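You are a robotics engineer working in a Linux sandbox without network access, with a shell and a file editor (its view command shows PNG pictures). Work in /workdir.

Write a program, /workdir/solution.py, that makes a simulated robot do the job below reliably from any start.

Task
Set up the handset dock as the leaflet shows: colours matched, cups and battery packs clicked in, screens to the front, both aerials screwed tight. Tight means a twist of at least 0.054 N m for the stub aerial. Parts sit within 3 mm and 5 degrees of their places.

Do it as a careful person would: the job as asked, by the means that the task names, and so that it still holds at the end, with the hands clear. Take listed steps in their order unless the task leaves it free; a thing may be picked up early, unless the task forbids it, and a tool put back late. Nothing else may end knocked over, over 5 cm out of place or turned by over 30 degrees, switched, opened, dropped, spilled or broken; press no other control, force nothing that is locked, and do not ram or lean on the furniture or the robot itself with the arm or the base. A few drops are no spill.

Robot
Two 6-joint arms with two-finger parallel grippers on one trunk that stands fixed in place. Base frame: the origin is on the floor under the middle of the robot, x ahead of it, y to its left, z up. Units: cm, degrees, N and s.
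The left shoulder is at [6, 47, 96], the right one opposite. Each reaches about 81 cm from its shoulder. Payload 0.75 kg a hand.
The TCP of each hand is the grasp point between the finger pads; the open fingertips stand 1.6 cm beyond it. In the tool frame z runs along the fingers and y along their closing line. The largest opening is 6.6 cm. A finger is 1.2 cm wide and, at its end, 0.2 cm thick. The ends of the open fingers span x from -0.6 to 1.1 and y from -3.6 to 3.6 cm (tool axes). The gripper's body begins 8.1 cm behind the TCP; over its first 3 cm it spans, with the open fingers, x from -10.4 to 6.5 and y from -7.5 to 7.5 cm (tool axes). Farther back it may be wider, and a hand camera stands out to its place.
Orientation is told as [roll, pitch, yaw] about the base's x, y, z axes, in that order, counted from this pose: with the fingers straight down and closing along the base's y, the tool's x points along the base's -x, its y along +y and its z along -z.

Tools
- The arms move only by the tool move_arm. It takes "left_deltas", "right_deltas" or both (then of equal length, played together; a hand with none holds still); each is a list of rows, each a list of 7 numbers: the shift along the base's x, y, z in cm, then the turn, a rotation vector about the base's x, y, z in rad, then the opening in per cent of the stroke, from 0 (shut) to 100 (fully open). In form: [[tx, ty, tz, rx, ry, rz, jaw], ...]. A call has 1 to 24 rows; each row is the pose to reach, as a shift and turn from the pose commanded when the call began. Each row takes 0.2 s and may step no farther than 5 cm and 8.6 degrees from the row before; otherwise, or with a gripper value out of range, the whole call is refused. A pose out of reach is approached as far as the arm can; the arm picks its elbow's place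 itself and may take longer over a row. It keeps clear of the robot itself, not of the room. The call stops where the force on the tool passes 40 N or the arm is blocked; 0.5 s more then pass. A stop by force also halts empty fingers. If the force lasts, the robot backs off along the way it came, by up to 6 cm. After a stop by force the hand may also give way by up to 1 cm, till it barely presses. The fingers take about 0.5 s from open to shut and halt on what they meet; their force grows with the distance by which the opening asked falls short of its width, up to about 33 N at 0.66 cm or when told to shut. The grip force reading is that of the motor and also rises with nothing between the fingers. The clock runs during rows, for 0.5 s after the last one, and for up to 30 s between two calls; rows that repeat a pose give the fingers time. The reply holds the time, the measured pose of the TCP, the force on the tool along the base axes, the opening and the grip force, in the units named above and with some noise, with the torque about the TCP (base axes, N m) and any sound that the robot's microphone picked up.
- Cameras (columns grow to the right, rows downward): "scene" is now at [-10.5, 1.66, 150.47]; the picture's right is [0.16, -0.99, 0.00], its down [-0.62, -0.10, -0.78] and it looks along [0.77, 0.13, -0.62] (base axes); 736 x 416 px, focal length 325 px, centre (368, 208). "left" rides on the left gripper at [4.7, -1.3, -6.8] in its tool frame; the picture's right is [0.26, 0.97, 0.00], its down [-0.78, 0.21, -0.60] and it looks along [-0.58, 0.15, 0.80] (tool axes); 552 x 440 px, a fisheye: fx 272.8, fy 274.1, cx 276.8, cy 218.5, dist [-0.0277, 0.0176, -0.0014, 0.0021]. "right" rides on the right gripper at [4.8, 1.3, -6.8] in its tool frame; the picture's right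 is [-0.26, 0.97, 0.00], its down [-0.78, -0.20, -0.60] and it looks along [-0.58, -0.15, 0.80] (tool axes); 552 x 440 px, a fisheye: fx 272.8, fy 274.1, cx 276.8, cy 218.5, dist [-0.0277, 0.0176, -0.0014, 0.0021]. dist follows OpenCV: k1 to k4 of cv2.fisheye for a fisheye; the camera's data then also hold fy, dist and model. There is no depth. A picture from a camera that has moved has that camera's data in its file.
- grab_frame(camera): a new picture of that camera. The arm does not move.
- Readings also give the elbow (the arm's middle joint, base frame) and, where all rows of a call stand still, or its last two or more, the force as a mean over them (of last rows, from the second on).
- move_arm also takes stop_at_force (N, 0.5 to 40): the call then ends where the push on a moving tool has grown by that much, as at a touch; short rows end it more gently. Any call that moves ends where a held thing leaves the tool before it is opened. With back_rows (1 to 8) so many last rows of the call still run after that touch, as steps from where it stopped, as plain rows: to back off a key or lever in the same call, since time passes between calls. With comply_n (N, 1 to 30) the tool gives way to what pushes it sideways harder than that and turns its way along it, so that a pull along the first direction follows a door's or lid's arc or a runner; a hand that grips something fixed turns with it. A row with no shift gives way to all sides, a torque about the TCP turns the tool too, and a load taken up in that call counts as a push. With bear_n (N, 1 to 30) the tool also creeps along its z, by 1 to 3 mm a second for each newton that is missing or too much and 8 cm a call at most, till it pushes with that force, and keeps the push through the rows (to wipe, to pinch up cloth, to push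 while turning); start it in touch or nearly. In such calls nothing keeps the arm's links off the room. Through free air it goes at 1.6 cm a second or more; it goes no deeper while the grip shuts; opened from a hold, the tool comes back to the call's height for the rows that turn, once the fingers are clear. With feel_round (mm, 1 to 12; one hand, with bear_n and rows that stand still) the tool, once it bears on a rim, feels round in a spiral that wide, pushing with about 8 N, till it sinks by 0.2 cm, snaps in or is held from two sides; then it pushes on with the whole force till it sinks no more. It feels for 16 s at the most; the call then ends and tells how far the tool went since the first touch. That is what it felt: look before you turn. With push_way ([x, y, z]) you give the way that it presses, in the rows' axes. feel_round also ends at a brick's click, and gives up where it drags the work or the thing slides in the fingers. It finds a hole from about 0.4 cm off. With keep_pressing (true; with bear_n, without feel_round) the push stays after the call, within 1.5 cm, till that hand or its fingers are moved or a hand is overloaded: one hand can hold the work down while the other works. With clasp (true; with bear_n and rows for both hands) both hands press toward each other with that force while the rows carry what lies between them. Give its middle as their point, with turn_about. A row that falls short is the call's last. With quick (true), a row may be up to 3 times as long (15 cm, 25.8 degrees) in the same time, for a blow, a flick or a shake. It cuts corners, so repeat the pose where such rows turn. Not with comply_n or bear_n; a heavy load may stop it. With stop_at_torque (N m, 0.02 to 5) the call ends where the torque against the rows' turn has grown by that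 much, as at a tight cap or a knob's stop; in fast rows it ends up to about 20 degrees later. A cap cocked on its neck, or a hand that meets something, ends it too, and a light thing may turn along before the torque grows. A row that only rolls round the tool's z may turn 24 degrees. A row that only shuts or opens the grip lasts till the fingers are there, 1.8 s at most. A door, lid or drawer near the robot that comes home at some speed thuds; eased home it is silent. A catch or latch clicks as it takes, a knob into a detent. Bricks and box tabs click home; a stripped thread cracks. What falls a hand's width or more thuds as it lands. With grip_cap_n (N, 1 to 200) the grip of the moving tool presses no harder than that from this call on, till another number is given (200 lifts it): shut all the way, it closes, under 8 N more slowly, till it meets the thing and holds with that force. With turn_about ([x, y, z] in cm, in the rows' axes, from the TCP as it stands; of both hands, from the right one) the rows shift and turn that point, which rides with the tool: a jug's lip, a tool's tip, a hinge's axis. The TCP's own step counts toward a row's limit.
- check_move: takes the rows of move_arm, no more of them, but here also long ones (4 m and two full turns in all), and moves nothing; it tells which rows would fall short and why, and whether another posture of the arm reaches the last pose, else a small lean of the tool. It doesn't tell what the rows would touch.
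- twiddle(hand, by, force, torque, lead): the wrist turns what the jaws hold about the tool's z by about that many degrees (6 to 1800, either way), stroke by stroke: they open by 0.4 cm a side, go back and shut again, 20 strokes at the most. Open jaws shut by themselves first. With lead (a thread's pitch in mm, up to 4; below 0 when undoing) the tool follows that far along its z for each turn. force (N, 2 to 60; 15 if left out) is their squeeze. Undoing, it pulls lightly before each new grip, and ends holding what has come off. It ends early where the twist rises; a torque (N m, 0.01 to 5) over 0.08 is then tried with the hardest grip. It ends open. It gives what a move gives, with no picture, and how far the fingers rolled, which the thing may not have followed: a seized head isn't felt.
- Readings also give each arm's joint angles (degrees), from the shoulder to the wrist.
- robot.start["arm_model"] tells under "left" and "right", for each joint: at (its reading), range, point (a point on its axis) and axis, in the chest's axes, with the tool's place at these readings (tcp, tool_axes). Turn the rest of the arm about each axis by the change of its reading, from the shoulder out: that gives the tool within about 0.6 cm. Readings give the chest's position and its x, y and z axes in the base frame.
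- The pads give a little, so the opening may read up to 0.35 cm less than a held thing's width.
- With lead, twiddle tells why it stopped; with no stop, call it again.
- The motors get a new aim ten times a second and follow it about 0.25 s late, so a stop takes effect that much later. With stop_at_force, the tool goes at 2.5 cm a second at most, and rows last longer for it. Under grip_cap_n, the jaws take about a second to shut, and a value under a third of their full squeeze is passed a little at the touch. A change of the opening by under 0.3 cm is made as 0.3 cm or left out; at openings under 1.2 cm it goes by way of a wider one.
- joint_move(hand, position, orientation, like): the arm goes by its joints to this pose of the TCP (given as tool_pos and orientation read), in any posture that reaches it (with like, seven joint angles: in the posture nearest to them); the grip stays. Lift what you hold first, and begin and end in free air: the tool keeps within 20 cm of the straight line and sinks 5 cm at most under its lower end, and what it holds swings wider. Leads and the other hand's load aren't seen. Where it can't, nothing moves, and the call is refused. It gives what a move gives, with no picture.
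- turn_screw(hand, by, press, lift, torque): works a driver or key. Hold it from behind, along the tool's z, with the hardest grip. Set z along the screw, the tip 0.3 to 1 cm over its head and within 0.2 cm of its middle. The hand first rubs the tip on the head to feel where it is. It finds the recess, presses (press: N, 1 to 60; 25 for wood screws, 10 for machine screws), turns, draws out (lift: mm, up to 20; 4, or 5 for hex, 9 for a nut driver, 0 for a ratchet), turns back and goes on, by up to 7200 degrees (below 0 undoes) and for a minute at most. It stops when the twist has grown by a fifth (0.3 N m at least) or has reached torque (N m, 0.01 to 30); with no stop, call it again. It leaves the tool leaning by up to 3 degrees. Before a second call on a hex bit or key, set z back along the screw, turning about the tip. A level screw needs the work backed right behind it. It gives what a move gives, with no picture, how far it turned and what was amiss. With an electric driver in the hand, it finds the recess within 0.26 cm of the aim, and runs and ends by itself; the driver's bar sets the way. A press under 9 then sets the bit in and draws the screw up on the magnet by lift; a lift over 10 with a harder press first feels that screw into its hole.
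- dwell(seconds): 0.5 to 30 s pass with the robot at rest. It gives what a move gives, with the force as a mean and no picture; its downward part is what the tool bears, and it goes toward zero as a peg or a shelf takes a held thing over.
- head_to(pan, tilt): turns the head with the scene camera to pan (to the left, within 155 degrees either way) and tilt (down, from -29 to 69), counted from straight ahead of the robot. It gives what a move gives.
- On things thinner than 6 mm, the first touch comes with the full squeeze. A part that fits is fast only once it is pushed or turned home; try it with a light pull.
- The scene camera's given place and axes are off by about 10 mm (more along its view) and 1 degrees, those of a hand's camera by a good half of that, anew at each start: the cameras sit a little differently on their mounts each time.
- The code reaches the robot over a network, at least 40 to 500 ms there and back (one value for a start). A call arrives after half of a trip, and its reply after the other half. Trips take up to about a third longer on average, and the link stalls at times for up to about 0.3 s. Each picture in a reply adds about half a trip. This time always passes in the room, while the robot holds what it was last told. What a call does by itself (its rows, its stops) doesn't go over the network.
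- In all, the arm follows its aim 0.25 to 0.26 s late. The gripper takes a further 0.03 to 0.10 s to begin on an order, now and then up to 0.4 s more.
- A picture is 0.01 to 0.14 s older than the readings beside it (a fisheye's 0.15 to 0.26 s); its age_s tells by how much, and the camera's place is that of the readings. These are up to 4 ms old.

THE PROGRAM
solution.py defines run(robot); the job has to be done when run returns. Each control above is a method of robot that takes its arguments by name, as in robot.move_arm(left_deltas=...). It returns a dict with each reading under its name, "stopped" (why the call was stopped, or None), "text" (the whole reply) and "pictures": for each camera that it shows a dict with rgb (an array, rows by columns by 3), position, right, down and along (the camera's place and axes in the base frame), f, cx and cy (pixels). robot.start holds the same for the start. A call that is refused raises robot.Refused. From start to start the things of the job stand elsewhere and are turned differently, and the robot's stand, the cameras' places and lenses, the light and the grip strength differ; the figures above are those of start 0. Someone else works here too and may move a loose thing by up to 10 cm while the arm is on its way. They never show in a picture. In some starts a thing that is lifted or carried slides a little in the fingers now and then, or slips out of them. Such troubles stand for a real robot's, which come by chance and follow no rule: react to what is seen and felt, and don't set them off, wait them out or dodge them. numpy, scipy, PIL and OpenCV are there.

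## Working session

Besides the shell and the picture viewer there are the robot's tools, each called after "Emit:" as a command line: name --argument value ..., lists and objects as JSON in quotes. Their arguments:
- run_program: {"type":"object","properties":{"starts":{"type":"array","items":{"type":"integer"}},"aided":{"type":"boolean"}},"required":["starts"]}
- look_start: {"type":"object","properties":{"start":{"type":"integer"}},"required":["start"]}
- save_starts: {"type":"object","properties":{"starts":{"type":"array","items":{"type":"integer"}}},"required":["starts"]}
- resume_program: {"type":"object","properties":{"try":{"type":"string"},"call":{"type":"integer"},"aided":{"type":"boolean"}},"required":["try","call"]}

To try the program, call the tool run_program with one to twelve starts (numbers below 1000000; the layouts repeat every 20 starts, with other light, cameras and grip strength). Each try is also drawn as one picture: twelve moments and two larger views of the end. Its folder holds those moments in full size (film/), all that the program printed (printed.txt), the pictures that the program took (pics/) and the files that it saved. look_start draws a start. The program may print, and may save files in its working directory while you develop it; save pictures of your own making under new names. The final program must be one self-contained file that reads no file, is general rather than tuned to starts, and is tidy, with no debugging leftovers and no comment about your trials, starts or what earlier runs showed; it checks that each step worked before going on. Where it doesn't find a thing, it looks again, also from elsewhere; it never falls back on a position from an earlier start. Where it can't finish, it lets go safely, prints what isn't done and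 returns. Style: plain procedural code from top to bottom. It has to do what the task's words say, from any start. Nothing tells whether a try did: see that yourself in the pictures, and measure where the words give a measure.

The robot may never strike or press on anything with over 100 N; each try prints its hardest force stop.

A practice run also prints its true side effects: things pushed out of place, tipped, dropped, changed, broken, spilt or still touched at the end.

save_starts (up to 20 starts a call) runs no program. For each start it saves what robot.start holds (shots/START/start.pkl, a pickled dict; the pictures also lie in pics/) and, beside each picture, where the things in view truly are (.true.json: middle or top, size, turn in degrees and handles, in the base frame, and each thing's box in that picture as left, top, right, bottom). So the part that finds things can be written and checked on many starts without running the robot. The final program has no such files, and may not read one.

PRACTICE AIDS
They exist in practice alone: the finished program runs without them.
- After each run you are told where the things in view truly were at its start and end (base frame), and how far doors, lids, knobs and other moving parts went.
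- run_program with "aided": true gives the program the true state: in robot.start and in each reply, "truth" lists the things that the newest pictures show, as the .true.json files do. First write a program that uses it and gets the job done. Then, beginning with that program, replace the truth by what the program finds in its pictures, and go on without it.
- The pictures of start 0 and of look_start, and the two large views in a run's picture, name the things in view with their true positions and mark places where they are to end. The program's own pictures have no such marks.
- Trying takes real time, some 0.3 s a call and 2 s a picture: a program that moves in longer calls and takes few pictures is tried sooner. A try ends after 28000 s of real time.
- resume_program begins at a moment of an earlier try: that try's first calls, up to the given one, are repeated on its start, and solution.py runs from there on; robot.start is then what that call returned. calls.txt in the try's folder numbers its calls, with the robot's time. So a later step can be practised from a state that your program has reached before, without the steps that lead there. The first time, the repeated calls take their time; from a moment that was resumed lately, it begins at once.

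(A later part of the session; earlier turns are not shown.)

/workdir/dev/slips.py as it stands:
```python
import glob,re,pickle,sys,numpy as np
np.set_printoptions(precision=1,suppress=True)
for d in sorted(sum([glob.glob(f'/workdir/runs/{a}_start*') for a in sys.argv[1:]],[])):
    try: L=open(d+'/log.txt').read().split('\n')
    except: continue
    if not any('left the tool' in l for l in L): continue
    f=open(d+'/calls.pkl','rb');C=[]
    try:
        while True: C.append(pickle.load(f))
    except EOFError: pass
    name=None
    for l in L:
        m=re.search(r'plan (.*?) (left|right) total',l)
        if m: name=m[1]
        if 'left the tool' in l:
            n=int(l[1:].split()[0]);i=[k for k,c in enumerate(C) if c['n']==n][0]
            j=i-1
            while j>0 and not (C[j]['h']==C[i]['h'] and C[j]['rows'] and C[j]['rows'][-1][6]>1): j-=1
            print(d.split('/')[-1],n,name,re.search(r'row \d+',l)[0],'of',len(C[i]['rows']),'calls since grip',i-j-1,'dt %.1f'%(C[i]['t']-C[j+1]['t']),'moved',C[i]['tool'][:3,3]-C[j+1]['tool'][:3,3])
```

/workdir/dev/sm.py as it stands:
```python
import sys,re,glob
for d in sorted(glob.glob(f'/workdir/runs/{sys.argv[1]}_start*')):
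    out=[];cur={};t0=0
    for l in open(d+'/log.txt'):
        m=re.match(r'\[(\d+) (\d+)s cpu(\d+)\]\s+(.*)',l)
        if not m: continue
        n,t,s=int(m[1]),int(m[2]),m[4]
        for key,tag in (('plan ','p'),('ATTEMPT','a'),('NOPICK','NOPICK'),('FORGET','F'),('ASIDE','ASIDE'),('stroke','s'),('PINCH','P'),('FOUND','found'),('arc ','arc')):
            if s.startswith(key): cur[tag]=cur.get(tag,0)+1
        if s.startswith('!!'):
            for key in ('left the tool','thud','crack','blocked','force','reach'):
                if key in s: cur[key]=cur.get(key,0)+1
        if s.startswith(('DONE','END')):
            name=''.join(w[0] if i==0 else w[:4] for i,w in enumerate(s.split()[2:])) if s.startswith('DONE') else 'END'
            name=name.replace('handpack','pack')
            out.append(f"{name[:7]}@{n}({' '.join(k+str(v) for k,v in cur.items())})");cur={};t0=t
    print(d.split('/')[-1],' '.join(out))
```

Emit:
run_program --starts '[122,141,144,145,149,150,153,155,156,159]' --aided true

```text
start 122: the program ran to its end; ended at 1739 s after 940 calls; force stops 0; side effects: none; picture: runs/030_start122/film.png
truly, at the start (base frame, cm): blue handset middle [44.0, 31.5, 76.9], turned -88.0 degrees; blue stylus middle [31.2, -34.9, 81.0], turned -90.0 degrees; green handset middle [44.0, 40.0, 76.9], turned -92.0 degrees; green stylus middle [31.2, -23.9, 81.0], turned -90.0 degrees; yellow handset middle [44.0, 23.0, 76.9], turned -89.0 degrees; yellow stylus middle [31.2, -29.4, 81.0], turned -90.0 degrees; blue cup middle [48.0, -34.0, 77.7], turned -86.0 degrees; battery pack middle [29.5, 26.0, 76.5], turned -93.0 degrees; green cup middle [48.0, -23.5, 77.7], turned -93.0 degrees; battery pack middle [29.5, 18.0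, 76.5], turned -88.0 degrees; yellow cup middle [39.5, -29.5, 77.7], turned -88.0 degrees; battery pack middle [29.5, 10.0, 76.5], turned -86.0 degrees; stub aerial middle [38.5, -21.5, 80.2], turned -90.0 degrees; stub aerial middle [38.5, -37.5, 80.2], turned -90.0 degrees; charging dock middle [41.5, 1.0, 77.6], turned -90.0 degrees; dock board middle [38.0, 1.0, 76.4], turned -90.0 degrees
truly, at the end (base frame, cm): blue handset middle [41.2, 12.1, 85.1], turned 91.0 degrees; blue stylus middle [37.9, 7.2, 81.3], turned 13.0 degrees; green handset middle [41.3, 2.0, 85.1], turned 91.0 degrees; green stylus middle [37.7, -3.0, 81.3], turned -54.0 degrees; yellow handset middle [41.4, -7.9, 85.1], turned 91.0 degrees; yellow stylus middle [38.1, -13.0, 81.3], turned -42.0 degrees; blue cup middle [41.2, 12.1, 79.9], turned -89.0 degrees; green cup middle [41.3, 2.1, 79.9], turned -89.0 degrees; yellow cup middle [41.4, -7.9, 79.9], turned -89.0 degrees; battery pack middle [42.7, -7.9, 85.8], turned 91.0 degrees; stub aerial middle [45.6, 15.9, 83.4], turned -171.0 degrees; stub aerial middle [45.9, -13.7, 83.4], turned -51.0 degrees; teal t-shirt middle [32.1, -58.6, 78.7], its own corners (two of the hem, then the upper outer ends) [[32.0, -66.6, 75.2], [31.0, -59.2, 75.1], [41.4, -53.7, 75.1], [23.8, -64.0, 75.1]], the middle of its top edge [33.4, -50.2, 75.5], 19% lying open; washcloth middle [53.0, -54.8, 77.2], its own corners [[51.9, -59.6, 75.3], [59.1, -50.8, 75.3], [49.6, -52.7, 78.9], [43.7, -61.8, 75.3]], 28% lying open
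The dock is set up.

start 141: the program ran to its end; ended at 1628 s after 959 calls; force stops 0; side effects: none; picture: runs/030_start141/film.png
truly, at the start (base frame, cm): blue handset middle [49.0, 21.5, 76.9], turned -88.0 degrees; blue stylus middle [36.2, -44.9, 81.0], turned -90.0 degrees; green handset middle [49.0, 30.0, 76.9], turned -92.0 degrees; green stylus middle [36.2, -33.9, 81.0], turned -90.0 degrees; yellow handset middle [49.0, 13.0, 76.9], turned -89.0 degrees; yellow stylus middle [36.2, -39.4, 81.0], turned -90.0 degrees; blue cup middle [53.0, -44.0, 77.7], turned -86.0 degrees; battery pack middle [34.5, 16.0, 76.5], turned -93.0 degrees; green cup middle [53.0, -33.5, 77.7], turned -93.0 degrees; battery pack middle [34.5, 8.0, 76.5], turned -88.0 degrees; yellow cup middle [44.5, -39.5, 77.7], turned -88.0 degrees; battery pack middle [34.5, 0.0, 76.5], turned -86.0 degrees; stub aerial middle [43.5, -31.5, 80.2], turned -90.0 degrees; stub aerial middle [43.5, -47.5, 80.2], turned -90.0 degrees; charging dock middle [46.5, -9.0, 77.6], turned -90.0 degrees; dock board middle [43.0, -9.0, 76.4], turned -90.0 degrees
truly, at the end (base frame, cm): blue handset middle [43.4, 2.1, 85.1], turned 97.0 degrees; blue stylus middle [40.7, -3.3, 81.3], turned 18.0 degrees; green handset middle [44.6, -7.8, 85.1], turned 98.0 degrees; green stylus middle [41.9, -13.4, 81.3], turned -27.0 degrees; yellow handset middle [45.9, -17.7, 85.1], turned 97.0 degrees; yellow stylus middle [42.9, -23.4, 81.3], turned -26.0 degrees; blue cup middle [43.3, 2.1, 79.9], turned -83.0 degrees; battery pack middle [45.9, -7.6, 85.8], turned 98.0 degrees; green cup middle [44.6, -7.8, 79.9], turned -83.0 degrees; battery pack middle [44.7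, 2.2, 85.8], turned 97.0 degrees; yellow cup middle [45.9, -17.7, 79.9], turned -83.0 degrees; battery pack middle [47.2, -17.5, 85.8], turned 97.0 degrees; stub aerial middle [47.2, 6.5, 83.4], turned -73.0 degrees; stub aerial middle [51.0, -22.9, 83.4], turned -27.0 degrees; teal t-shirt middle [37.1, -68.6, 78.7], its own corners (two of the hem, then the upper outer ends) [[37.0, -76.6, 75.2], [35.9, -69.2, 75.1], [46.4, -63.7, 75.1], [28.8, -74.0, 75.1]], the middle of its top edge [38.4, -60.2, 75.5], 19% lying open; washcloth middle [58.0, -64.8, 77.2], its own corners [[56.9, -69.6, 75.3], [64.1, -60.8, 75.3], [54.6, -62.7, 78.9], [48.7, -71.8, 75.3]], 28% lying open
truly, parts that move: left drawer of the table slides from 0 (shut) to 310 (open) mm: 0 at the start, 0 to 0 on the way, 0 at the end; right drawer of the table slides from 0 (shut) to 310 (open) mm: 0 at the start, 0 to 0 on the way, 0 at the end
The dock is set up.

start 144: the program ran to its end; ended at 1821 s after 875 calls; force stops 0; side effects: none; picture: runs/030_start144/film.png
truly, at the start (base frame, cm): blue handset middle [44.0, 31.5, 76.9], turned -88.0 degrees; blue stylus middle [31.2, -34.9, 81.0], turned -90.0 degrees; green handset middle [44.0, 40.0, 76.9], turned -92.0 degrees; green stylus middle [31.2, -23.9, 81.0], turned -90.0 degrees; yellow handset middle [44.0, 23.0, 76.9], turned -89.0 degrees; yellow stylus middle [31.2, -29.4, 81.0], turned -90.0 degrees; blue cup middle [48.0, -34.0, 77.7], turned -86.0 degrees; battery pack middle [29.6, 27.8, 76.5], turned -114.0 degrees; green cup middle [48.0, -23.5, 77.7], turned -93.0 degrees; battery pack middle [29.5, 18.0, 76.5], turned -88.0 degrees; yellow cup middle [39.5, -29.5, 77.7], turned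 -88.0 degrees; battery pack middle [29.5, 10.0, 76.5], turned -86.0 degrees; stub aerial middle [38.5, -21.5, 80.2], turned -90.0 degrees; stub aerial middle [38.5, -37.5, 80.2], turned -90.0 degrees; charging dock middle [41.5, 1.0, 77.6], turned -90.0 degrees; dock board middle [38.0, 1.0, 76.4], turned -90.0 degrees
truly, at the end (base frame, cm): blue handset middle [41.1, 12.0, 85.1], turned 91.0 degrees; blue stylus middle [37.6, 6.9, 81.3], turned 9.0 degrees; green handset middle [41.3, 2.0, 85.1], turned 91.0 degrees; green stylus middle [37.7, -3.0, 81.3], turned -73.0 degrees; yellow handset middle [41.4, -8.0, 85.1], turned 91.0 degrees; yellow stylus middle [37.9, -13.0, 81.3], turned -50.0 degrees; blue cup middle [41.1, 12.0, 79.9], turned -89.0 degrees; battery pack middle [42.6, 2.0, 85.8], turned 91.0 degrees; green cup middle [41.2, 2.0, 79.9], turned -89.0 degrees; yellow cup middle [41.4, -8.0, 79.9], turned -89.0 degrees; battery pack middle [42.7, -8.0, 85.8], turned 91.0 degrees; stub aerial middle [45.4, 15.9, 83.4], turned -156.0 degrees; stub aerial middle [45.9, -13.7, 83.4], turned -11.0 degrees; teal t-shirt middle [32.1, -58.6, 78.7], its own corners (two of the hem, then the upper outer ends) [[32.0, -66.6, 75.2], [31.0, -59.2, 75.1], [41.4, -53.7, 75.1], [23.8, -64.0, 75.1]], the middle of its top edge [33.4, -50.2, 75.5], 19% lying open; washcloth middle [53.0, -54.8, 77.2], its own corners [[51.9, -59.6, 75.3], [59.1, -50.8, 75.3], [49.6, -52.7, 78.9], [43.7, -61.8, 75.3]], 28% lying open
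The dock is set up.

start 145: the program ran to its end; ended at 1749 s after 954 calls; force stops 0; side effects: none; picture: runs/030_start145/film.png
truly, at the start (base frame, cm): blue handset middle [49.0, 36.5, 76.9], turned -88.0 degrees; blue stylus middle [36.2, -29.9, 81.0], turned -90.0 degrees; green handset middle [49.0, 45.0, 76.9], turned -92.0 degrees; green stylus middle [36.2, -18.9, 81.0], turned -90.0 degrees; yellow handset middle [49.0, 28.0, 76.9], turned -89.0 degrees; yellow stylus middle [36.2, -24.4, 81.0], turned -90.0 degrees; blue cup middle [53.0, -29.0, 77.7], turned -86.0 degrees; battery pack middle [33.5, 32.3, 76.5], turned 85.0 degrees; green cup middle [53.0, -18.5, 77.7], turned -93.0 degrees; battery pack middle [34.5, 23.0, 76.5], turned -88.0 degrees; yellow cup middle [43.9, -26.4, 77.7], turned 20.0 degrees; battery pack middle [34.5, 15.0, 76.5], turned -86.0 degrees; stub aerial middle [43.5, -16.5, 80.2], turned -90.0 degrees; stub aerial middle [43.5, -32.5, 80.2], turned -90.0 degrees; charging dock middle [46.5, 6.0, 77.6], turned -90.0 degrees; dock board middle [43.0, 6.0, 76.4], turned -90.0 degrees
truly, at the end (base frame, cm): blue handset middle [46.1, 16.7, 85.1], turned 91.0 degrees; blue stylus middle [42.8, 12.0, 81.3], turned -11.0 degrees; green handset middle [46.2, 6.8, 85.1], turned 90.0 degrees; green stylus middle [42.6, 1.8, 81.3], turned -68.0 degrees; yellow handset middle [46.3, -3.1, 85.1], turned 90.0 degrees; yellow stylus middle [43.0, -8.0, 81.3], turned -56.0 degrees; blue cup middle [46.1, 16.8, 79.9], turned -89.0 degrees; battery pack middle [47.5, 6.8, 85.8], turned 90.0 degrees; green cup middle [46.2, 6.8, 79.9], turned -90.0 degrees; yellow cup middle [46.3, -3.2,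 79.9], turned -90.0 degrees; battery pack middle [47.6, -3.1, 85.8], turned 90.0 degrees; stub aerial middle [50.4, 20.7, 83.4], turned -127.0 degrees; stub aerial middle [50.8, -8.9, 83.4], turned 46.0 degrees; teal t-shirt middle [37.1, -53.6, 78.7], its own corners (two of the hem, then the upper outer ends) [[37.0, -61.6, 75.2], [36.0, -54.2, 75.1], [46.4, -48.7, 75.1], [28.8, -59.0, 75.1]], the middle of its top edge [38.4, -45.2, 75.5], 19% lying open; washcloth middle [58.0, -49.8, 77.2], its own corners [[56.9, -54.6, 75.3], [64.1, -45.8, 75.3], [54.6, -47.7, 78.9], [48.7, -56.8, 75.3]], 28% lying open
truly, parts that move: left drawer of the table slides from 0 (shut) to 310 (open) mm: 0 at the start, 0 to 0 on the way, 0 at the end; right drawer of the table slides from 0 (shut) to 310 (open) mm: 0 at the start, 0 to 0 on the way, 0 at the end; brown mailer left front ear turns from 90 (shut) to 0 (open) degrees: -0 at the start, -0 to -0 on the way, -0 at the end
The dock is set up.

start 149: the program ran to its end; ended at 2136 s after 1343 calls; force stops 0; side effects: none; picture: runs/030_start149/film.png
truly, at the start (base frame, cm): blue handset middle [59.0, 31.5, 76.9], turned -88.0 degrees; blue stylus middle [46.2, -34.9, 81.0], turned -90.0 degrees; green handset middle [57.9, 40.9, 76.9], turned 113.0 degrees; green stylus middle [46.2, -23.9, 81.0], turned -90.0 degrees; yellow handset middle [59.0, 23.0, 76.9], turned -89.0 degrees; yellow stylus middle [46.2, -29.4, 81.0], turned -90.0 degrees; blue cup middle [62.2, -33.3, 77.7], turned -124.0 degrees; battery pack middle [44.5, 26.0, 76.5], turned -93.0 degrees; green cup middle [63.0, -23.5, 77.7], turned -93.0 degrees; battery pack middle [44.5, 18.0, 76.5], turned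 -88.0 degrees; yellow cup middle [54.5, -29.5, 77.7], turned -88.0 degrees; battery pack middle [44.5, 10.0, 76.5], turned -86.0 degrees; stub aerial middle [53.5, -21.5, 80.2], turned -90.0 degrees; stub aerial middle [53.5, -37.5, 80.2], turned -90.0 degrees; dock board middle [53.0, 1.0, 76.4], turned -90.0 degrees; charging dock middle [56.5, 1.0, 77.6], turned -90.0 degrees
truly, at the end (base frame, cm): blue handset middle [56.3, 12.7, 85.1], turned 91.0 degrees; blue stylus middle [53.1, 7.9, 81.3], turned -122.0 degrees; green handset middle [56.6, 2.7, 85.2], turned 92.0 degrees; green stylus middle [53.3, -2.0, 81.3], turned -55.0 degrees; yellow handset middle [56.7, -7.2, 85.1], turned 91.0 degrees; yellow stylus middle [53.5, -12.6, 81.3], turned -55.0 degrees; blue cup middle [56.3, 12.8, 79.9], turned -89.0 degrees; battery pack middle [57.9, 2.8, 85.9], turned 92.0 degrees; green cup middle [56.5, 2.8, 80.0], turned -88.0 degrees; battery pack middle [57.6, 12.7, 85.8], turned 91.0 degrees; yellow cup middle [56.8, -7.2, 79.9], turned -89.0 degrees; battery pack middle [58.0, -7.2, 85.8], turned 91.0 degrees; stub aerial middle [60.6, 16.6, 83.4], turned -2.0 degrees; stub aerial middle [61.3, -12.9, 83.4], turned 27.0 degrees; teal t-shirt middle [47.1, -58.6, 78.7], its own corners (two of the hem, then the upper outer ends) [[47.0, -66.6, 75.2], [46.0, -59.2, 75.1], [56.4, -53.7, 75.1], [38.8, -64.0, 75.1]], the middle of its top edge [48.4, -50.3, 75.5], 19% lying open
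truly, parts that move: left drawer of the table slides from 0 (shut) to 310 (open) mm: 0 at the start, 0 to 0 on the way, 0 at the end; right drawer of the table slides from 0 (shut) to 310 (open) mm: 0 at the start, 0 to 0 on the way, 0 at the end; brown mailer left front ear turns from 90 (shut) to 0 (open) degrees: -0 at the start, -0 to -0 on the way, -0 at the end
The dock is set up.

start 150: the program ran to its end; ended at 1586 s after 944 calls; force stops 0; side effects: none; picture: runs/030_start150/film.png
truly, at the start (base frame, cm): blue handset middle [49.0, 36.5, 76.9], turned -88.0 degrees; blue stylus middle [36.2, -29.9, 81.0], turned -90.0 degrees; green handset middle [49.0, 45.0, 76.9], turned -92.0 degrees; green stylus middle [36.2, -18.9, 81.0], turned -90.0 degrees; yellow handset middle [49.0, 28.0, 76.9], turned -89.0 degrees; yellow stylus middle [36.2, -24.4, 81.0], turned -90.0 degrees; blue cup middle [53.0, -29.0, 77.7], turned -86.0 degrees; battery pack middle [34.5, 31.0, 76.5], turned -93.0 degrees; green cup middle [53.0, -18.5, 77.7], turned -93.0 degrees; battery pack middle [34.5, 23.0, 76.5], turned -88.0 degrees; yellow cup middle [44.5, -24.5, 77.7], turned -88.0 degrees; battery pack middle [34.5, 15.0, 76.5], turned -86.0 degrees; stub aerial middle [43.5, -16.5, 80.2], turned -90.0 degrees; stub aerial middle [43.5, -32.5, 80.2], turned -90.0 degrees; charging dock middle [46.5, 6.0, 77.6], turned -90.0 degrees; dock board middle [43.0, 6.0, 76.4], turned -90.0 degrees
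truly, at the end (base frame, cm): blue handset middle [46.2, 16.9, 85.1], turned 91.0 degrees; blue stylus middle [42.9, 12.2, 81.3], turned -12.0 degrees; green handset middle [46.4, 6.9, 85.1], turned 91.0 degrees; green stylus middle [43.1, 2.1, 81.3], turned -56.0 degrees; yellow handset middle [46.5, -3.0, 85.1], turned 91.0 degrees; yellow stylus middle [43.3, -8.0, 81.3], turned -76.0 degrees; blue cup middle [46.2, 17.0, 79.9], turned -89.0 degrees; green cup middle [46.4, 7.0, 79.9], turned -89.0 degrees; yellow cup middle [46.5, -3.0, 79.9], turned -89.0 degrees; battery pack middle [47.8, -2.9, 85.8], turned 91.0 degrees; stub aerial middle [50.5, 20.9, 83.4], turned -125.0 degrees; stub aerial middle [51.0, -8.7, 83.4], turned -54.0 degrees; teal t-shirt middle [37.1, -53.6, 78.7], its own corners (two of the hem, then the upper outer ends) [[37.0, -61.6, 75.2], [36.0, -54.2, 75.1], [46.4, -48.7, 75.1], [28.8, -59.0, 75.1]], the middle of its top edge [38.4, -45.2, 75.5], 19% lying open; washcloth middle [58.0, -49.8, 77.2], its own corners [[56.9, -54.6, 75.3], [64.1, -45.8, 75.3], [54.6, -47.7, 78.9], [48.7, -56.8, 75.3]], 28% lying open
truly, parts that move: left drawer of the table slides from 0 (shut) to 310 (open) mm: 0 at the start, 0 to 0 on the way, 0 at the end; right drawer of the table slides from 0 (shut) to 310 (open) mm: 0 at the start, 0 to 0 on the way, 0 at the end
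The dock is set up.

start 153: the program ran to its end; ended at 1837 s after 1020 calls; force stops 0; side effects: none; picture: runs/030_start153/film.png
truly, at the start (base frame, cm): blue handset middle [49.0, 26.5, 76.9], turned -88.0 degrees; blue stylus middle [36.2, -39.9, 81.0], turned -90.0 degrees; green handset middle [49.0, 35.0, 76.9], turned -92.0 degrees; green stylus middle [36.2, -28.9, 81.0], turned -90.0 degrees; yellow handset middle [49.0, 18.0, 76.9], turned -89.0 degrees; yellow stylus middle [36.2, -34.4, 81.0], turned -90.0 degrees; blue cup middle [53.0, -39.0, 77.7], turned -86.0 degrees; battery pack middle [34.5, 21.0, 76.5], turned -93.0 degrees; green cup middle [53.0, -28.5, 77.7], turned -93.0 degrees; battery pack middle [34.5, 13.0, 76.5], turned -88.0 degrees; yellow cup middle [45.8, -34.3, 77.7], turned -112.0 degrees; battery pack middle [34.5, 5.0, 76.5], turned -86.0 degrees; stub aerial middle [43.5, -26.5, 80.2], turned -90.0 degrees; stub aerial middle [43.5, -42.5, 80.2], turned -90.0 degrees; charging dock middle [46.5, -4.0, 77.6], turned -90.0 degrees; dock board middle [43.0, -4.0, 76.4], turned -90.0 degrees
truly, at the end (base frame, cm): blue handset middle [46.1, 7.4, 85.1], turned 91.0 degrees; blue stylus middle [42.4, 2.1, 81.3], turned -10.0 degrees; green handset middle [46.3, -2.5, 85.1], turned 92.0 degrees; green stylus middle [43.1, -7.3, 81.3], turned -77.0 degrees; yellow handset middle [46.6, -12.6, 85.1], turned 91.0 degrees; yellow stylus middle [43.3, -17.4, 81.3], turned -33.0 degrees; blue cup middle [46.1, 7.5, 79.9], turned -89.0 degrees; battery pack middle [47.6, -2.5, 85.8], turned 92.0 degrees; green cup middle [46.3, -2.5, 79.9], turned -89.0 degrees; battery pack middle [47.4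, 7.4, 85.8], turned 91.0 degrees; yellow cup middle [46.5, -12.5, 79.9], turned -89.0 degrees; battery pack middle [47.9, -12.5, 85.8], turned 91.0 degrees; stub aerial middle [50.4, 11.4, 83.4], turned -116.0 degrees; stub aerial middle [51.0, -18.2, 83.4], turned 14.0 degrees; teal t-shirt middle [37.1, -63.6, 78.7], its own corners (two of the hem, then the upper outer ends) [[37.0, -71.6, 75.2], [35.9, -64.2, 75.1], [46.4, -58.7, 75.1], [28.8, -69.0, 75.1]], the middle of its top edge [38.4, -55.2, 75.5], 19% lying open; washcloth middle [58.0, -59.8, 77.2], its own corners [[56.9, -64.6, 75.3], [64.1, -55.8, 75.3], [54.6, -57.7, 78.9], [48.7, -66.8, 75.3]], 28% lying open
truly, parts that move: left drawer of the table slides from 0 (shut) to 310 (open) mm: 0 at the start, 0 to 0 on the way, 0 at the end; right drawer of the table slides from 0 (shut) to 310 (open) mm: 0 at the start, 0 to 0 on the way, 0 at the end
The dock is set up.

start 155: the program ran to its end; ended at 1667 s after 942 calls; force stops 0; side effects: none; picture: runs/030_start155/film.png
truly, at the start (base frame, cm): blue handset middle [49.0, 36.5, 76.9], turned -88.0 degrees; blue stylus middle [36.2, -29.9, 81.0], turned -90.0 degrees; green handset middle [49.0, 45.0, 76.9], turned -92.0 degrees; green stylus middle [36.2, -18.9, 81.0], turned -90.0 degrees; yellow handset middle [49.0, 28.0, 76.9], turned -89.0 degrees; yellow stylus middle [36.2, -24.4, 81.0], turned -90.0 degrees; blue cup middle [52.7, -31.4, 77.7], turned -150.0 degrees; battery pack middle [34.5, 31.0, 76.5], turned -93.0 degrees; green cup middle [53.0, -18.5, 77.7], turned -93.0 degrees; battery pack middle [32.7, 22.4, 76.5], turned 54.0 degrees; yellow cup middle [43.5, -25.7, 77.7], turned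 19.0 degrees; battery pack middle [34.5, 15.0, 76.5], turned -86.0 degrees; stub aerial middle [43.5, -16.5, 80.2], turned -90.0 degrees; stub aerial middle [43.5, -32.5, 80.2], turned -90.0 degrees; charging dock middle [46.5, 6.0, 77.6], turned -90.0 degrees; dock board middle [43.0, 6.0, 76.4], turned -90.0 degrees
truly, at the end (base frame, cm): blue handset middle [46.4, 17.0, 85.1], turned 90.0 degrees; blue stylus middle [43.0, 12.0, 81.3], turned -22.0 degrees; green handset middle [46.4, 7.0, 85.1], turned 90.0 degrees; green stylus middle [43.0, 2.1, 81.3], turned -62.0 degrees; yellow handset middle [46.4, -3.0, 85.1], turned 90.0 degrees; yellow stylus middle [43.0, -8.2, 81.3], turned -75.0 degrees; blue cup middle [46.4, 16.9, 79.9], turned -90.0 degrees; battery pack middle [47.7, 7.0, 85.8], turned 90.0 degrees; green cup middle [46.4, 6.9, 79.9], turned -90.0 degrees; yellow cup middle [46.4, -3.1, 79.9], turned -90.0 degrees; battery pack middle [47.7, -3.0, 85.8], turned 90.0 degrees; stub aerial middle [50.8, 20.7, 83.4], turned -130.0 degrees; stub aerial middle [50.7, -8.9, 83.4], turned -56.0 degrees; teal t-shirt middle [37.1, -53.6, 78.7], its own corners (two of the hem, then the upper outer ends) [[37.0, -61.6, 75.2], [36.0, -54.2, 75.1], [46.4, -48.7, 75.1], [28.8, -59.0, 75.1]], the middle of its top edge [38.4, -45.2, 75.5], 19% lying open; washcloth middle [58.0, -49.8, 77.2], its own corners [[56.9, -54.6, 75.3], [64.1, -45.8, 75.3], [54.6, -47.7, 78.9], [48.7, -56.8, 75.3]], 28% lying open
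truly, parts that move: left drawer of the table slides from 0 (shut) to 310 (open) mm: 0 at the start, 0 to 0 on the way, 0 at the end; right drawer of the table slides from 0 (shut) to 310 (open) mm: 0 at the start, 0 to 0 on the way, 0 at the end
The dock is set up.

start 156: the program ran to its end; ended at 1885 s after 932 calls; force stops 0; side effects: none; picture: runs/030_start156/film.png
truly, at the start (base frame, cm): blue handset middle [49.0, 36.5, 76.9], turned -88.0 degrees; blue stylus middle [36.2, -29.9, 81.0], turned -90.0 degrees; green handset middle [49.0, 45.0, 76.9], turned -92.0 degrees; green stylus middle [36.2, -18.9, 81.0], turned -90.0 degrees; yellow handset middle [49.0, 28.0, 76.9], turned -89.0 degrees; yellow stylus middle [36.2, -24.4, 81.0], turned -90.0 degrees; blue cup middle [53.0, -29.0, 77.7], turned -86.0 degrees; battery pack middle [34.5, 31.0, 76.5], turned -93.0 degrees; green cup middle [53.0, -18.5, 77.7], turned -93.0 degrees; battery pack middle [34.5, 23.0, 76.5], turned -88.0 degrees; yellow cup middle [44.5, -24.5, 77.7], turned -88.0 degrees; battery pack middle [34.5, 15.0, 76.5], turned -86.0 degrees; stub aerial middle [43.5, -16.5, 80.2], turned -90.0 degrees; stub aerial middle [43.5, -32.5, 80.2], turned -90.0 degrees; charging dock middle [46.5, 6.0, 77.6], turned -90.0 degrees; dock board middle [43.0, 6.0, 76.4], turned -90.0 degrees
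truly, at the end (base frame, cm): blue handset middle [46.3, 17.0, 85.1], turned 91.0 degrees; blue stylus middle [43.0, 12.1, 81.3], turned -22.0 degrees; green handset middle [46.4, 7.0, 85.1], turned 91.0 degrees; green stylus middle [43.1, 2.1, 81.3], turned -67.0 degrees; yellow handset middle [46.5, -2.9, 85.1], turned 91.0 degrees; yellow stylus middle [43.3, -8.0, 81.3], turned -98.0 degrees; blue cup middle [46.3, 17.0, 79.9], turned -89.0 degrees; battery pack middle [47.7, 7.0, 85.8], turned 91.0 degrees; green cup middle [46.4, 7.0, 79.9], turned -89.0 degrees; yellow cup middle [46.6, -3.0, 79.9], turned -89.0 degrees; battery pack middle [47.8, -2.9, 85.8], turned 91.0 degrees; stub aerial middle [51.0, -8.7, 83.4], turned -63.0 degrees; teal t-shirt middle [37.1, -53.6, 78.7], its own corners (two of the hem, then the upper outer ends) [[37.0, -61.6, 75.2], [36.0, -54.2, 75.1], [46.4, -48.7, 75.1], [28.8, -59.0, 75.1]], the middle of its top edge [38.4, -45.2, 75.5], 19% lying open; washcloth middle [58.0, -49.8, 77.2], its own corners [[56.9, -54.6, 75.3], [64.1, -45.8, 75.3], [54.6, -47.7, 78.9], [48.7, -56.8, 75.3]], 28% lying open
truly, parts that move: left drawer of the table slides from 0 (shut) to 310 (open) mm: 0 at the start, 0 to 0 on the way, 0 at the end; right drawer of the table slides from 0 (shut) to 310 (open) mm: 0 at the start, 0 to 0 on the way, 0 at the end
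The dock is set up.

start 159: the program ran to its end; ended at 1599 s after 913 calls; force stops 0; side effects: none; picture: runs/030_start159/film.png
truly, at the start (base frame, cm): blue handset middle [44.0, 31.5, 76.9], turned -88.0 degrees; blue stylus middle [31.2, -34.9, 81.0], turned -90.0 degrees; green handset middle [44.0, 40.0, 76.9], turned -92.0 degrees; green stylus middle [31.2, -23.9, 81.0], turned -90.0 degrees; yellow handset middle [44.0, 23.0, 76.9], turned -89.0 degrees; yellow stylus middle [31.2, -29.4, 81.0], turned -90.0 degrees; blue cup middle [48.0, -37.2, 77.7], turned -114.0 degrees; battery pack middle [29.5, 26.0, 76.5], turned -93.0 degrees; green cup middle [48.0, -23.5, 77.7], turned -93.0 degrees; battery pack middle [29.5, 18.0, 76.5], turned -88.0 degrees; yellow cup middle [39.7, -31.0, 77.7], turned 54.0 degrees; battery pack middle [29.5, 10.0, 76.5], turned -86.0 degrees; stub aerial middle [38.5, -21.5, 80.2], turned -90.0 degrees; stub aerial middle [38.5, -37.5, 80.2], turned -90.0 degrees; charging dock middle [41.5, 1.0, 77.6], turned -90.0 degrees; dock board middle [38.0, 1.0, 76.4], turned -90.0 degrees
truly, at the end (base frame, cm): blue handset middle [41.2, 12.0, 85.1], turned 90.0 degrees; blue stylus middle [37.9, 7.2, 81.3], turned 12.0 degrees; green handset middle [41.3, 2.1, 85.1], turned 90.0 degrees; green stylus middle [38.0, -2.7, 81.3], turned -34.0 degrees; yellow handset middle [41.4, -8.0, 85.1], turned 91.0 degrees; yellow stylus middle [38.1, -13.0, 81.3], turned -33.0 degrees; blue cup middle [41.2, 12.1, 79.9], turned -90.0 degrees; battery pack middle [42.6, 2.1, 85.8], turned 90.0 degrees; green cup middle [41.3, 2.1, 79.9], turned -89.0 degrees; yellow cup middle [41.4, -7.9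, 79.9], turned -89.0 degrees; battery pack middle [42.7, -8.0, 85.8], turned 91.0 degrees; stub aerial middle [45.5, 15.9, 83.4], turned -113.0 degrees; stub aerial middle [45.8, -13.7, 83.4], turned -10.0 degrees; teal t-shirt middle [32.1, -58.6, 78.7], its own corners (two of the hem, then the upper outer ends) [[32.0, -66.6, 75.2], [31.0, -59.2, 75.1], [41.4, -53.7, 75.1], [23.8, -64.0, 75.1]], the middle of its top edge [33.4, -50.2, 75.5], 19% lying open; washcloth middle [53.0, -54.8, 77.2], its own corners [[51.9, -59.6, 75.3], [59.1, -50.8, 75.3], [49.6, -52.7, 78.9], [43.7, -61.8, 75.3]], 28% lying open
The dock is set up.
```

```bash
cd /workdir; python3 dev/sm.py 030 | cut -c1-220 | head -120; grep -h "FELT\|drop .* ON" runs/030_*/log.txt | cut -c1-200
```

```text
030_start122 tdockan@101(F1 found1) gcup@138(p1 a1) bcup@197(p2 a1) ycup@233(p1 a1) ghand@316(p4 a2) bhand@406(p4 a2) yhand@497(p4 a2) gpack@512(P1) bpack@527(P1) ypack@542(P1) gstyl@575(p1 a1) ystyl@603(p1 a1) bstyl@635
030_start141 tdockan@68() gcup@100(p1 a1) bcup@134(p1 a1) ycup@166(p1 a1) ghand@256(p4 a2) bhand@344(p4 a2) yhand@435(p4 a2) gpack@449(P1) bpack@467(P1) ypack@482(P1) gstyl@510(p1 a1) ystyl@543(p1 a1) bstyl@574(p1 a1) la
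030_start144 tdockan@70() gcup@108(p2 NOPICK1 a1) bcup@167(p2 a1) ycup@199(p1 a1) ghand@283(p4 a2) bhand@372(p4 a2) yhand@460(p4 a2) gpack@475(P1) bpack@490(P1) ypack@505(P1) gstyl@532(p1 a1) ystyl@562(p1 a1) bstyl@591(p
030_start145 tdockan@71() gcup@129(p2 a1) bcup@188(p2 a1) ycup@222(p1 a1) ghand@310(p4 a2) bhand@392(p4 a2) yhand@493(p4 a3) gpack@511(P1) bpack@526(P1) ypack@541(P1) gstyl@570(p1 a1) ystyl@602(p1 a1) bstyl@634(p1 a1) la
030_start149 tdockan@68() gcup@124(p2 a1) bcup@183(p2 a1) ycup@237(p2 a1) ghand@322(p4 a2) bhand@409(p4 a2) yhand@525(p5 a2) gpack@544(P1) bpack@558(P1) ypack@575(P1) gstyl@605(p1 a1) ystyl@638(p1 a1) bstyl@668(p1 a1) la
030_start150 tdockan@72() gcup@105(p1 a1) bcup@160(p2 a1) ycup@205(p2 F2 NOPICK1 found1 a1) ghand@293(p4 a2) bhand@376(p4 a2) yhand@474(p4 a2) gpack@489(P1) bpack@504(P1) ypack@519(P1) gstyl@547(p1 a1) ystyl@575(p1 a1) b
030_start153 tdockan@66() gcup@97(p1 a1) bcup@158(p2 a1) ycup@192(p1 a1) ghand@280(p4 a2) bhand@363(p4 a2) yhand@492(p6 a2 left the tool2 ASIDE2 F4 found2) gpack@512(P1) bpack@527(P1) ypack@542(P1) gstyl@572(p1 a1) ystyl
030_start155 tdockan@65() gcup@120(p1 a2) bcup@176(p2 a1) ycup@210(p1 a1) ghand@299(p4 a2) bhand@391(p4 a2) yhand@479(p4 a2) gpack@495(P1) bpack@510(P1) ypack@525(P1) gstyl@554(p1 a1) ystyl@584(p1 a1) bstyl@616(p1 a1) la
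030_start156 tdockan@67() gcup@103(p1 a1) bcup@163(p2 a1) ycup@196(p1 a1) ghand@280(p4 a2) bhand@364(p4 a2) yhand@450(p4 a2) gpack@465(P1) bpack@480(P1) ypack@495(P1) gstyl@528(p1 a1) ystyl@557(p1 a1) bstyl@588(p1 a1) la
030_start159 tdockan@74(F1 found1) gcup@107(p1 a1) bcup@168(p2 a1) ycup@202(p1 a1) ghand@290(p4 a2) bhand@377(p4 a2) yhand@509(p6 a3) gpack@525(P1) bpack@540(P1) ypack@557(P1) gstyl@586(p1 a1) ystyl@614(p1 a1) bstyl@646(
[690 1188s cpu76] FELT 0.87 86.38
[711 1211s cpu79]        drop 0.41 ON [-0.05 -0.02  0.39] [ 1.   0.1 -0.1] F [-8.  5.  1.] gap 1.04
[819 1473s cpu89] FELT 0.68 86.73
[855 1510s cpu91]        drop 0.43 ON [-0.03  0.03  0.28] [-0.1 -0.7 -0.1] F [-8. -7.  2.] gap 1.04
[620 988s cpu71] FELT 0.86 86.46
[629 996s cpu72]        drop 0.37 ON [-0.04  0.04  0.5 ] [ 1.4  0.6 -0.1] F [-7.  5.  5.] gap 1.02
[847 1385s cpu101] FELT 0.87 86.64
[869 1405s cpu102]        drop 0.37 ON [ 0.06 -0.05  0.53] [0.2 0.6 0.2] F [-11.  -6.   4.] gap 1.02
[638 1231s cpu75] FELT 0.89 87.03
[658 1256s cpu78]        drop 0.38 ON [-0.05 -0.03  0.47] [ 0.1  0.4 -0. ] F [-5.  3.  3.] gap 1.05
[771 1550s cpu89] FELT 0.83 86.18
[790 1574s cpu91]        drop 0.40 ON [-0.08 -0.    0.39] [-0.3 -0.2 -0.1] F [-11.  -7.   1.] gap 1.05
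[682 1150s cpu78] FELT 0.85 86.55
[691 1158s cpu79]        drop 0.38 ON [-0.08 -0.07  0.41] [-0.1  0.3  0.3] F [-6.  3.  3.] gap 1.03
[810 1454s cpu91] FELT 0.75 85.82
[821 1464s cpu91]        drop 0.41 ON [-0.04  0.03  0.4 ] [ 0.4  0.4 -0.4] F [-2. -1.  4.] gap 1.03
[717 1134s cpu75] FELT 0.94 86.69
[878 1327s cpu85] FELT 0.92 86.13
[908 1356s cpu87]        drop 0.45 ON [-0.1   0.1   0.56] [ 0.9  0.5 -0. ] F [-3.  1.  6.] gap 1.05
[1121 1709s cpu112] FELT 0.88 85.98
[1130 1717s cpu113]        drop 0.39 ON [-0.01 -0.01  0.46] [-0.1  0.1 -0.2] F [5. 0. 7.] gap 1.02
[657 1038s cpu75] FELT 0.82 86.17
[678 1059s cpu78]        drop 0.39 ON [-0.02  0.    0.43] [ 0.9 -0.4 -0.2] F [-6.  3.  2.] gap 1.05
[795 1315s cpu89] FELT 0.81 87.36
[807 1326s cpu89]        drop 0.38 ON [-0.03  0.04  0.39] [0.5 0.3 0. ] F [4. 2. 3.] gap 1.05
[680 1151s cpu79] FELT 0.8 87.23
[739 1212s cpu82]        drop 0.47 ON [-0.02 -0.01  0.43] [1.6 0.3 0.2] F [-0.  0.  6.] gap 1.04
[923 1590s cpu104] FELT 0.83 86.27
[935 1602s cpu105]        drop 0.41 ON [ 0.05 -0.05  0.55] [-0.   0.4  0.2] F [-13.  -8.   4.] gap 1.04
[661 1095s cpu71] FELT 0.91 86.56
[680 1114s cpu73]        drop 0.41 ON [-0.05 -0.02  0.44] [0.5 0.1 0. ] F [-9.  4.  4.] gap 1.03
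[797 1393s cpu85] FELT 0.83 86.86
[823 1419s cpu87]        drop 0.39 ON [-0.02  0.    0.43] [ 1.2  0.4 -0.1] F [-10.  -7.   4.] gap 1.03
[650 1237s cpu79] FELT 0.9 86.24
[659 1247s cpu81]        drop 0.35 ON [-0.05 -0.05  0.41] [-0.6  0.7  0.2] F [-7.  4.  3.] gap 1.02
[786 1562s cpu94] FELT 0.83 85.65
[806 1586s cpu95]        drop 0.36 ON [-0.02  0.03  0.46] [1.5 0.1 0. ] F [-10.  -6.   1.] gap 1.05
[699 1093s cpu74] FELT 0.85 86.46
[709 1102s cpu76]        drop 0.39 ON [-0.03  0.01  0.45] [ 0.4 -0.1 -0.1] F [-7.  5.  3.] gap 1.03
[818 1371s cpu87] FELT 0.95 86.37
[828 1379s cpu87]        drop 0.37 ON [0.07 0.1  0.5 ] [0.1 0.7 0.3] F [-10.  -7.   1.] gap 1.03
```

```bash
cd /workdir; python3 dev/aer2.py 030 | cut -c1-220; python3 dev/slips.py 030 2>&1 | cut -c1-200 | head -40
```

```text
030_start122 true total 1439 counted at end of thread 1439.74 stops before ............. after 123 dock [-0.2 0.1 2. ] yaw 1.0 tilt 0
030_start122 true total 1440 counted at end of thread 1438.35 stops before ............ after 123 dock [-0.2 0.1 2. ] yaw 1.0 tilt 0
030_start141 true total 1432 counted at end of thread 1466.96 stops before ............................ after 000000000 dock [-1.8 0.2 2. ] yaw 7.0 tilt 0
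030_start141 true total 1441 counted at end of thread 1471.85 stops before ............ after 0123 dock [-1.8 0.2 2. ] yaw 7.0 tilt 0
030_start144 true total 1439 counted at end of thread 1446.16 stops before .............. after 123 dock [-0.3 0. 2. ] yaw 1.0 tilt 0
030_start144 true total 1437 counted at end of thread 1444.24 stops before ............ after 123 dock [-0.2 0. 2. ] yaw 1.0 tilt 0
030_start145 true total 1440 counted at end of thread 1471.83 stops before ............... after 123 dock [-0.2 0.1 2. ] yaw 1.0 tilt 0
030_start145 true total 1440 counted at end of thread 1448.63 stops before ................... after 123 dock [-0.3 -0.2 2. ] yaw 1.0 tilt 0
030_start149 true total 1439 counted at end of thread 1490.0 stops before ............................. after 00000000 dock [-0.1 0.8 2. ] yaw 1.0 tilt 0
030_start149 true total 1440 counted at end of thread 1476.43 stops before ................................ after 01010123 dock [0.1 0.8 2. ] yaw 1.0 tilt 0
030_start150 true total 1438 counted at end of thread 1440.42 stops before ............. after 0123 dock [-0.2 0. 2. ] yaw 1.0 tilt 0
030_start150 true total 1438 counted at end of thread 1461.75 stops before ................... after 120123 dock [-0.1 0. 2. ] yaw 1.0 tilt 0
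030_start153 true total 1439 counted at end of thread 1465.76 stops before .................... after 001201200 dock [-0.2 0.5 2. ] yaw 1.0 tilt 0
030_start153 true total 1440 counted at end of thread 1443.76 stops before ............ after 123 dock [-0.2 0.5 2. ] yaw 1.0 tilt 0
030_start155 true total 1440 counted at end of thread 1459.43 stops before ............... after 123 dock [0. 0. 2.] yaw 0.0 tilt 0
030_start155 true total 1440 counted at end of thread 1449.66 stops before .................. after 123 dock [-0.1 -0.1 2. ] yaw 0.0 tilt 0
030_start156 true total 1440 counted at end of thread 1438.96 stops before ................ after 123 dock [-0.2 0. 2. ] yaw 0.0 tilt 0
030_start156 true total 1438 counted at end of thread 1439.96 stops before .................. after 10123 dock [-0.1 0. 2. ] yaw 1.0 tilt 0
030_start159 true total 1439 counted at end of thread 1440.44 stops before ............. after 123 dock [-0.2 0.1 2. ] yaw 1.0 tilt 0
030_start159 true total 1435 counted at end of thread 1441.28 stops before ............ after 123 dock [-0.2 0.1 2. ] yaw 1.0 tilt 0
030_start153 407 yellow handset row 4 of 4 calls since grip 2 dt 3.6 moved [ 0.  -0.1  4.6]
030_start153 454 yellow handset row 5 of 5 calls since grip 2 dt 3.9 moved [0.3 0.  6. ]
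```

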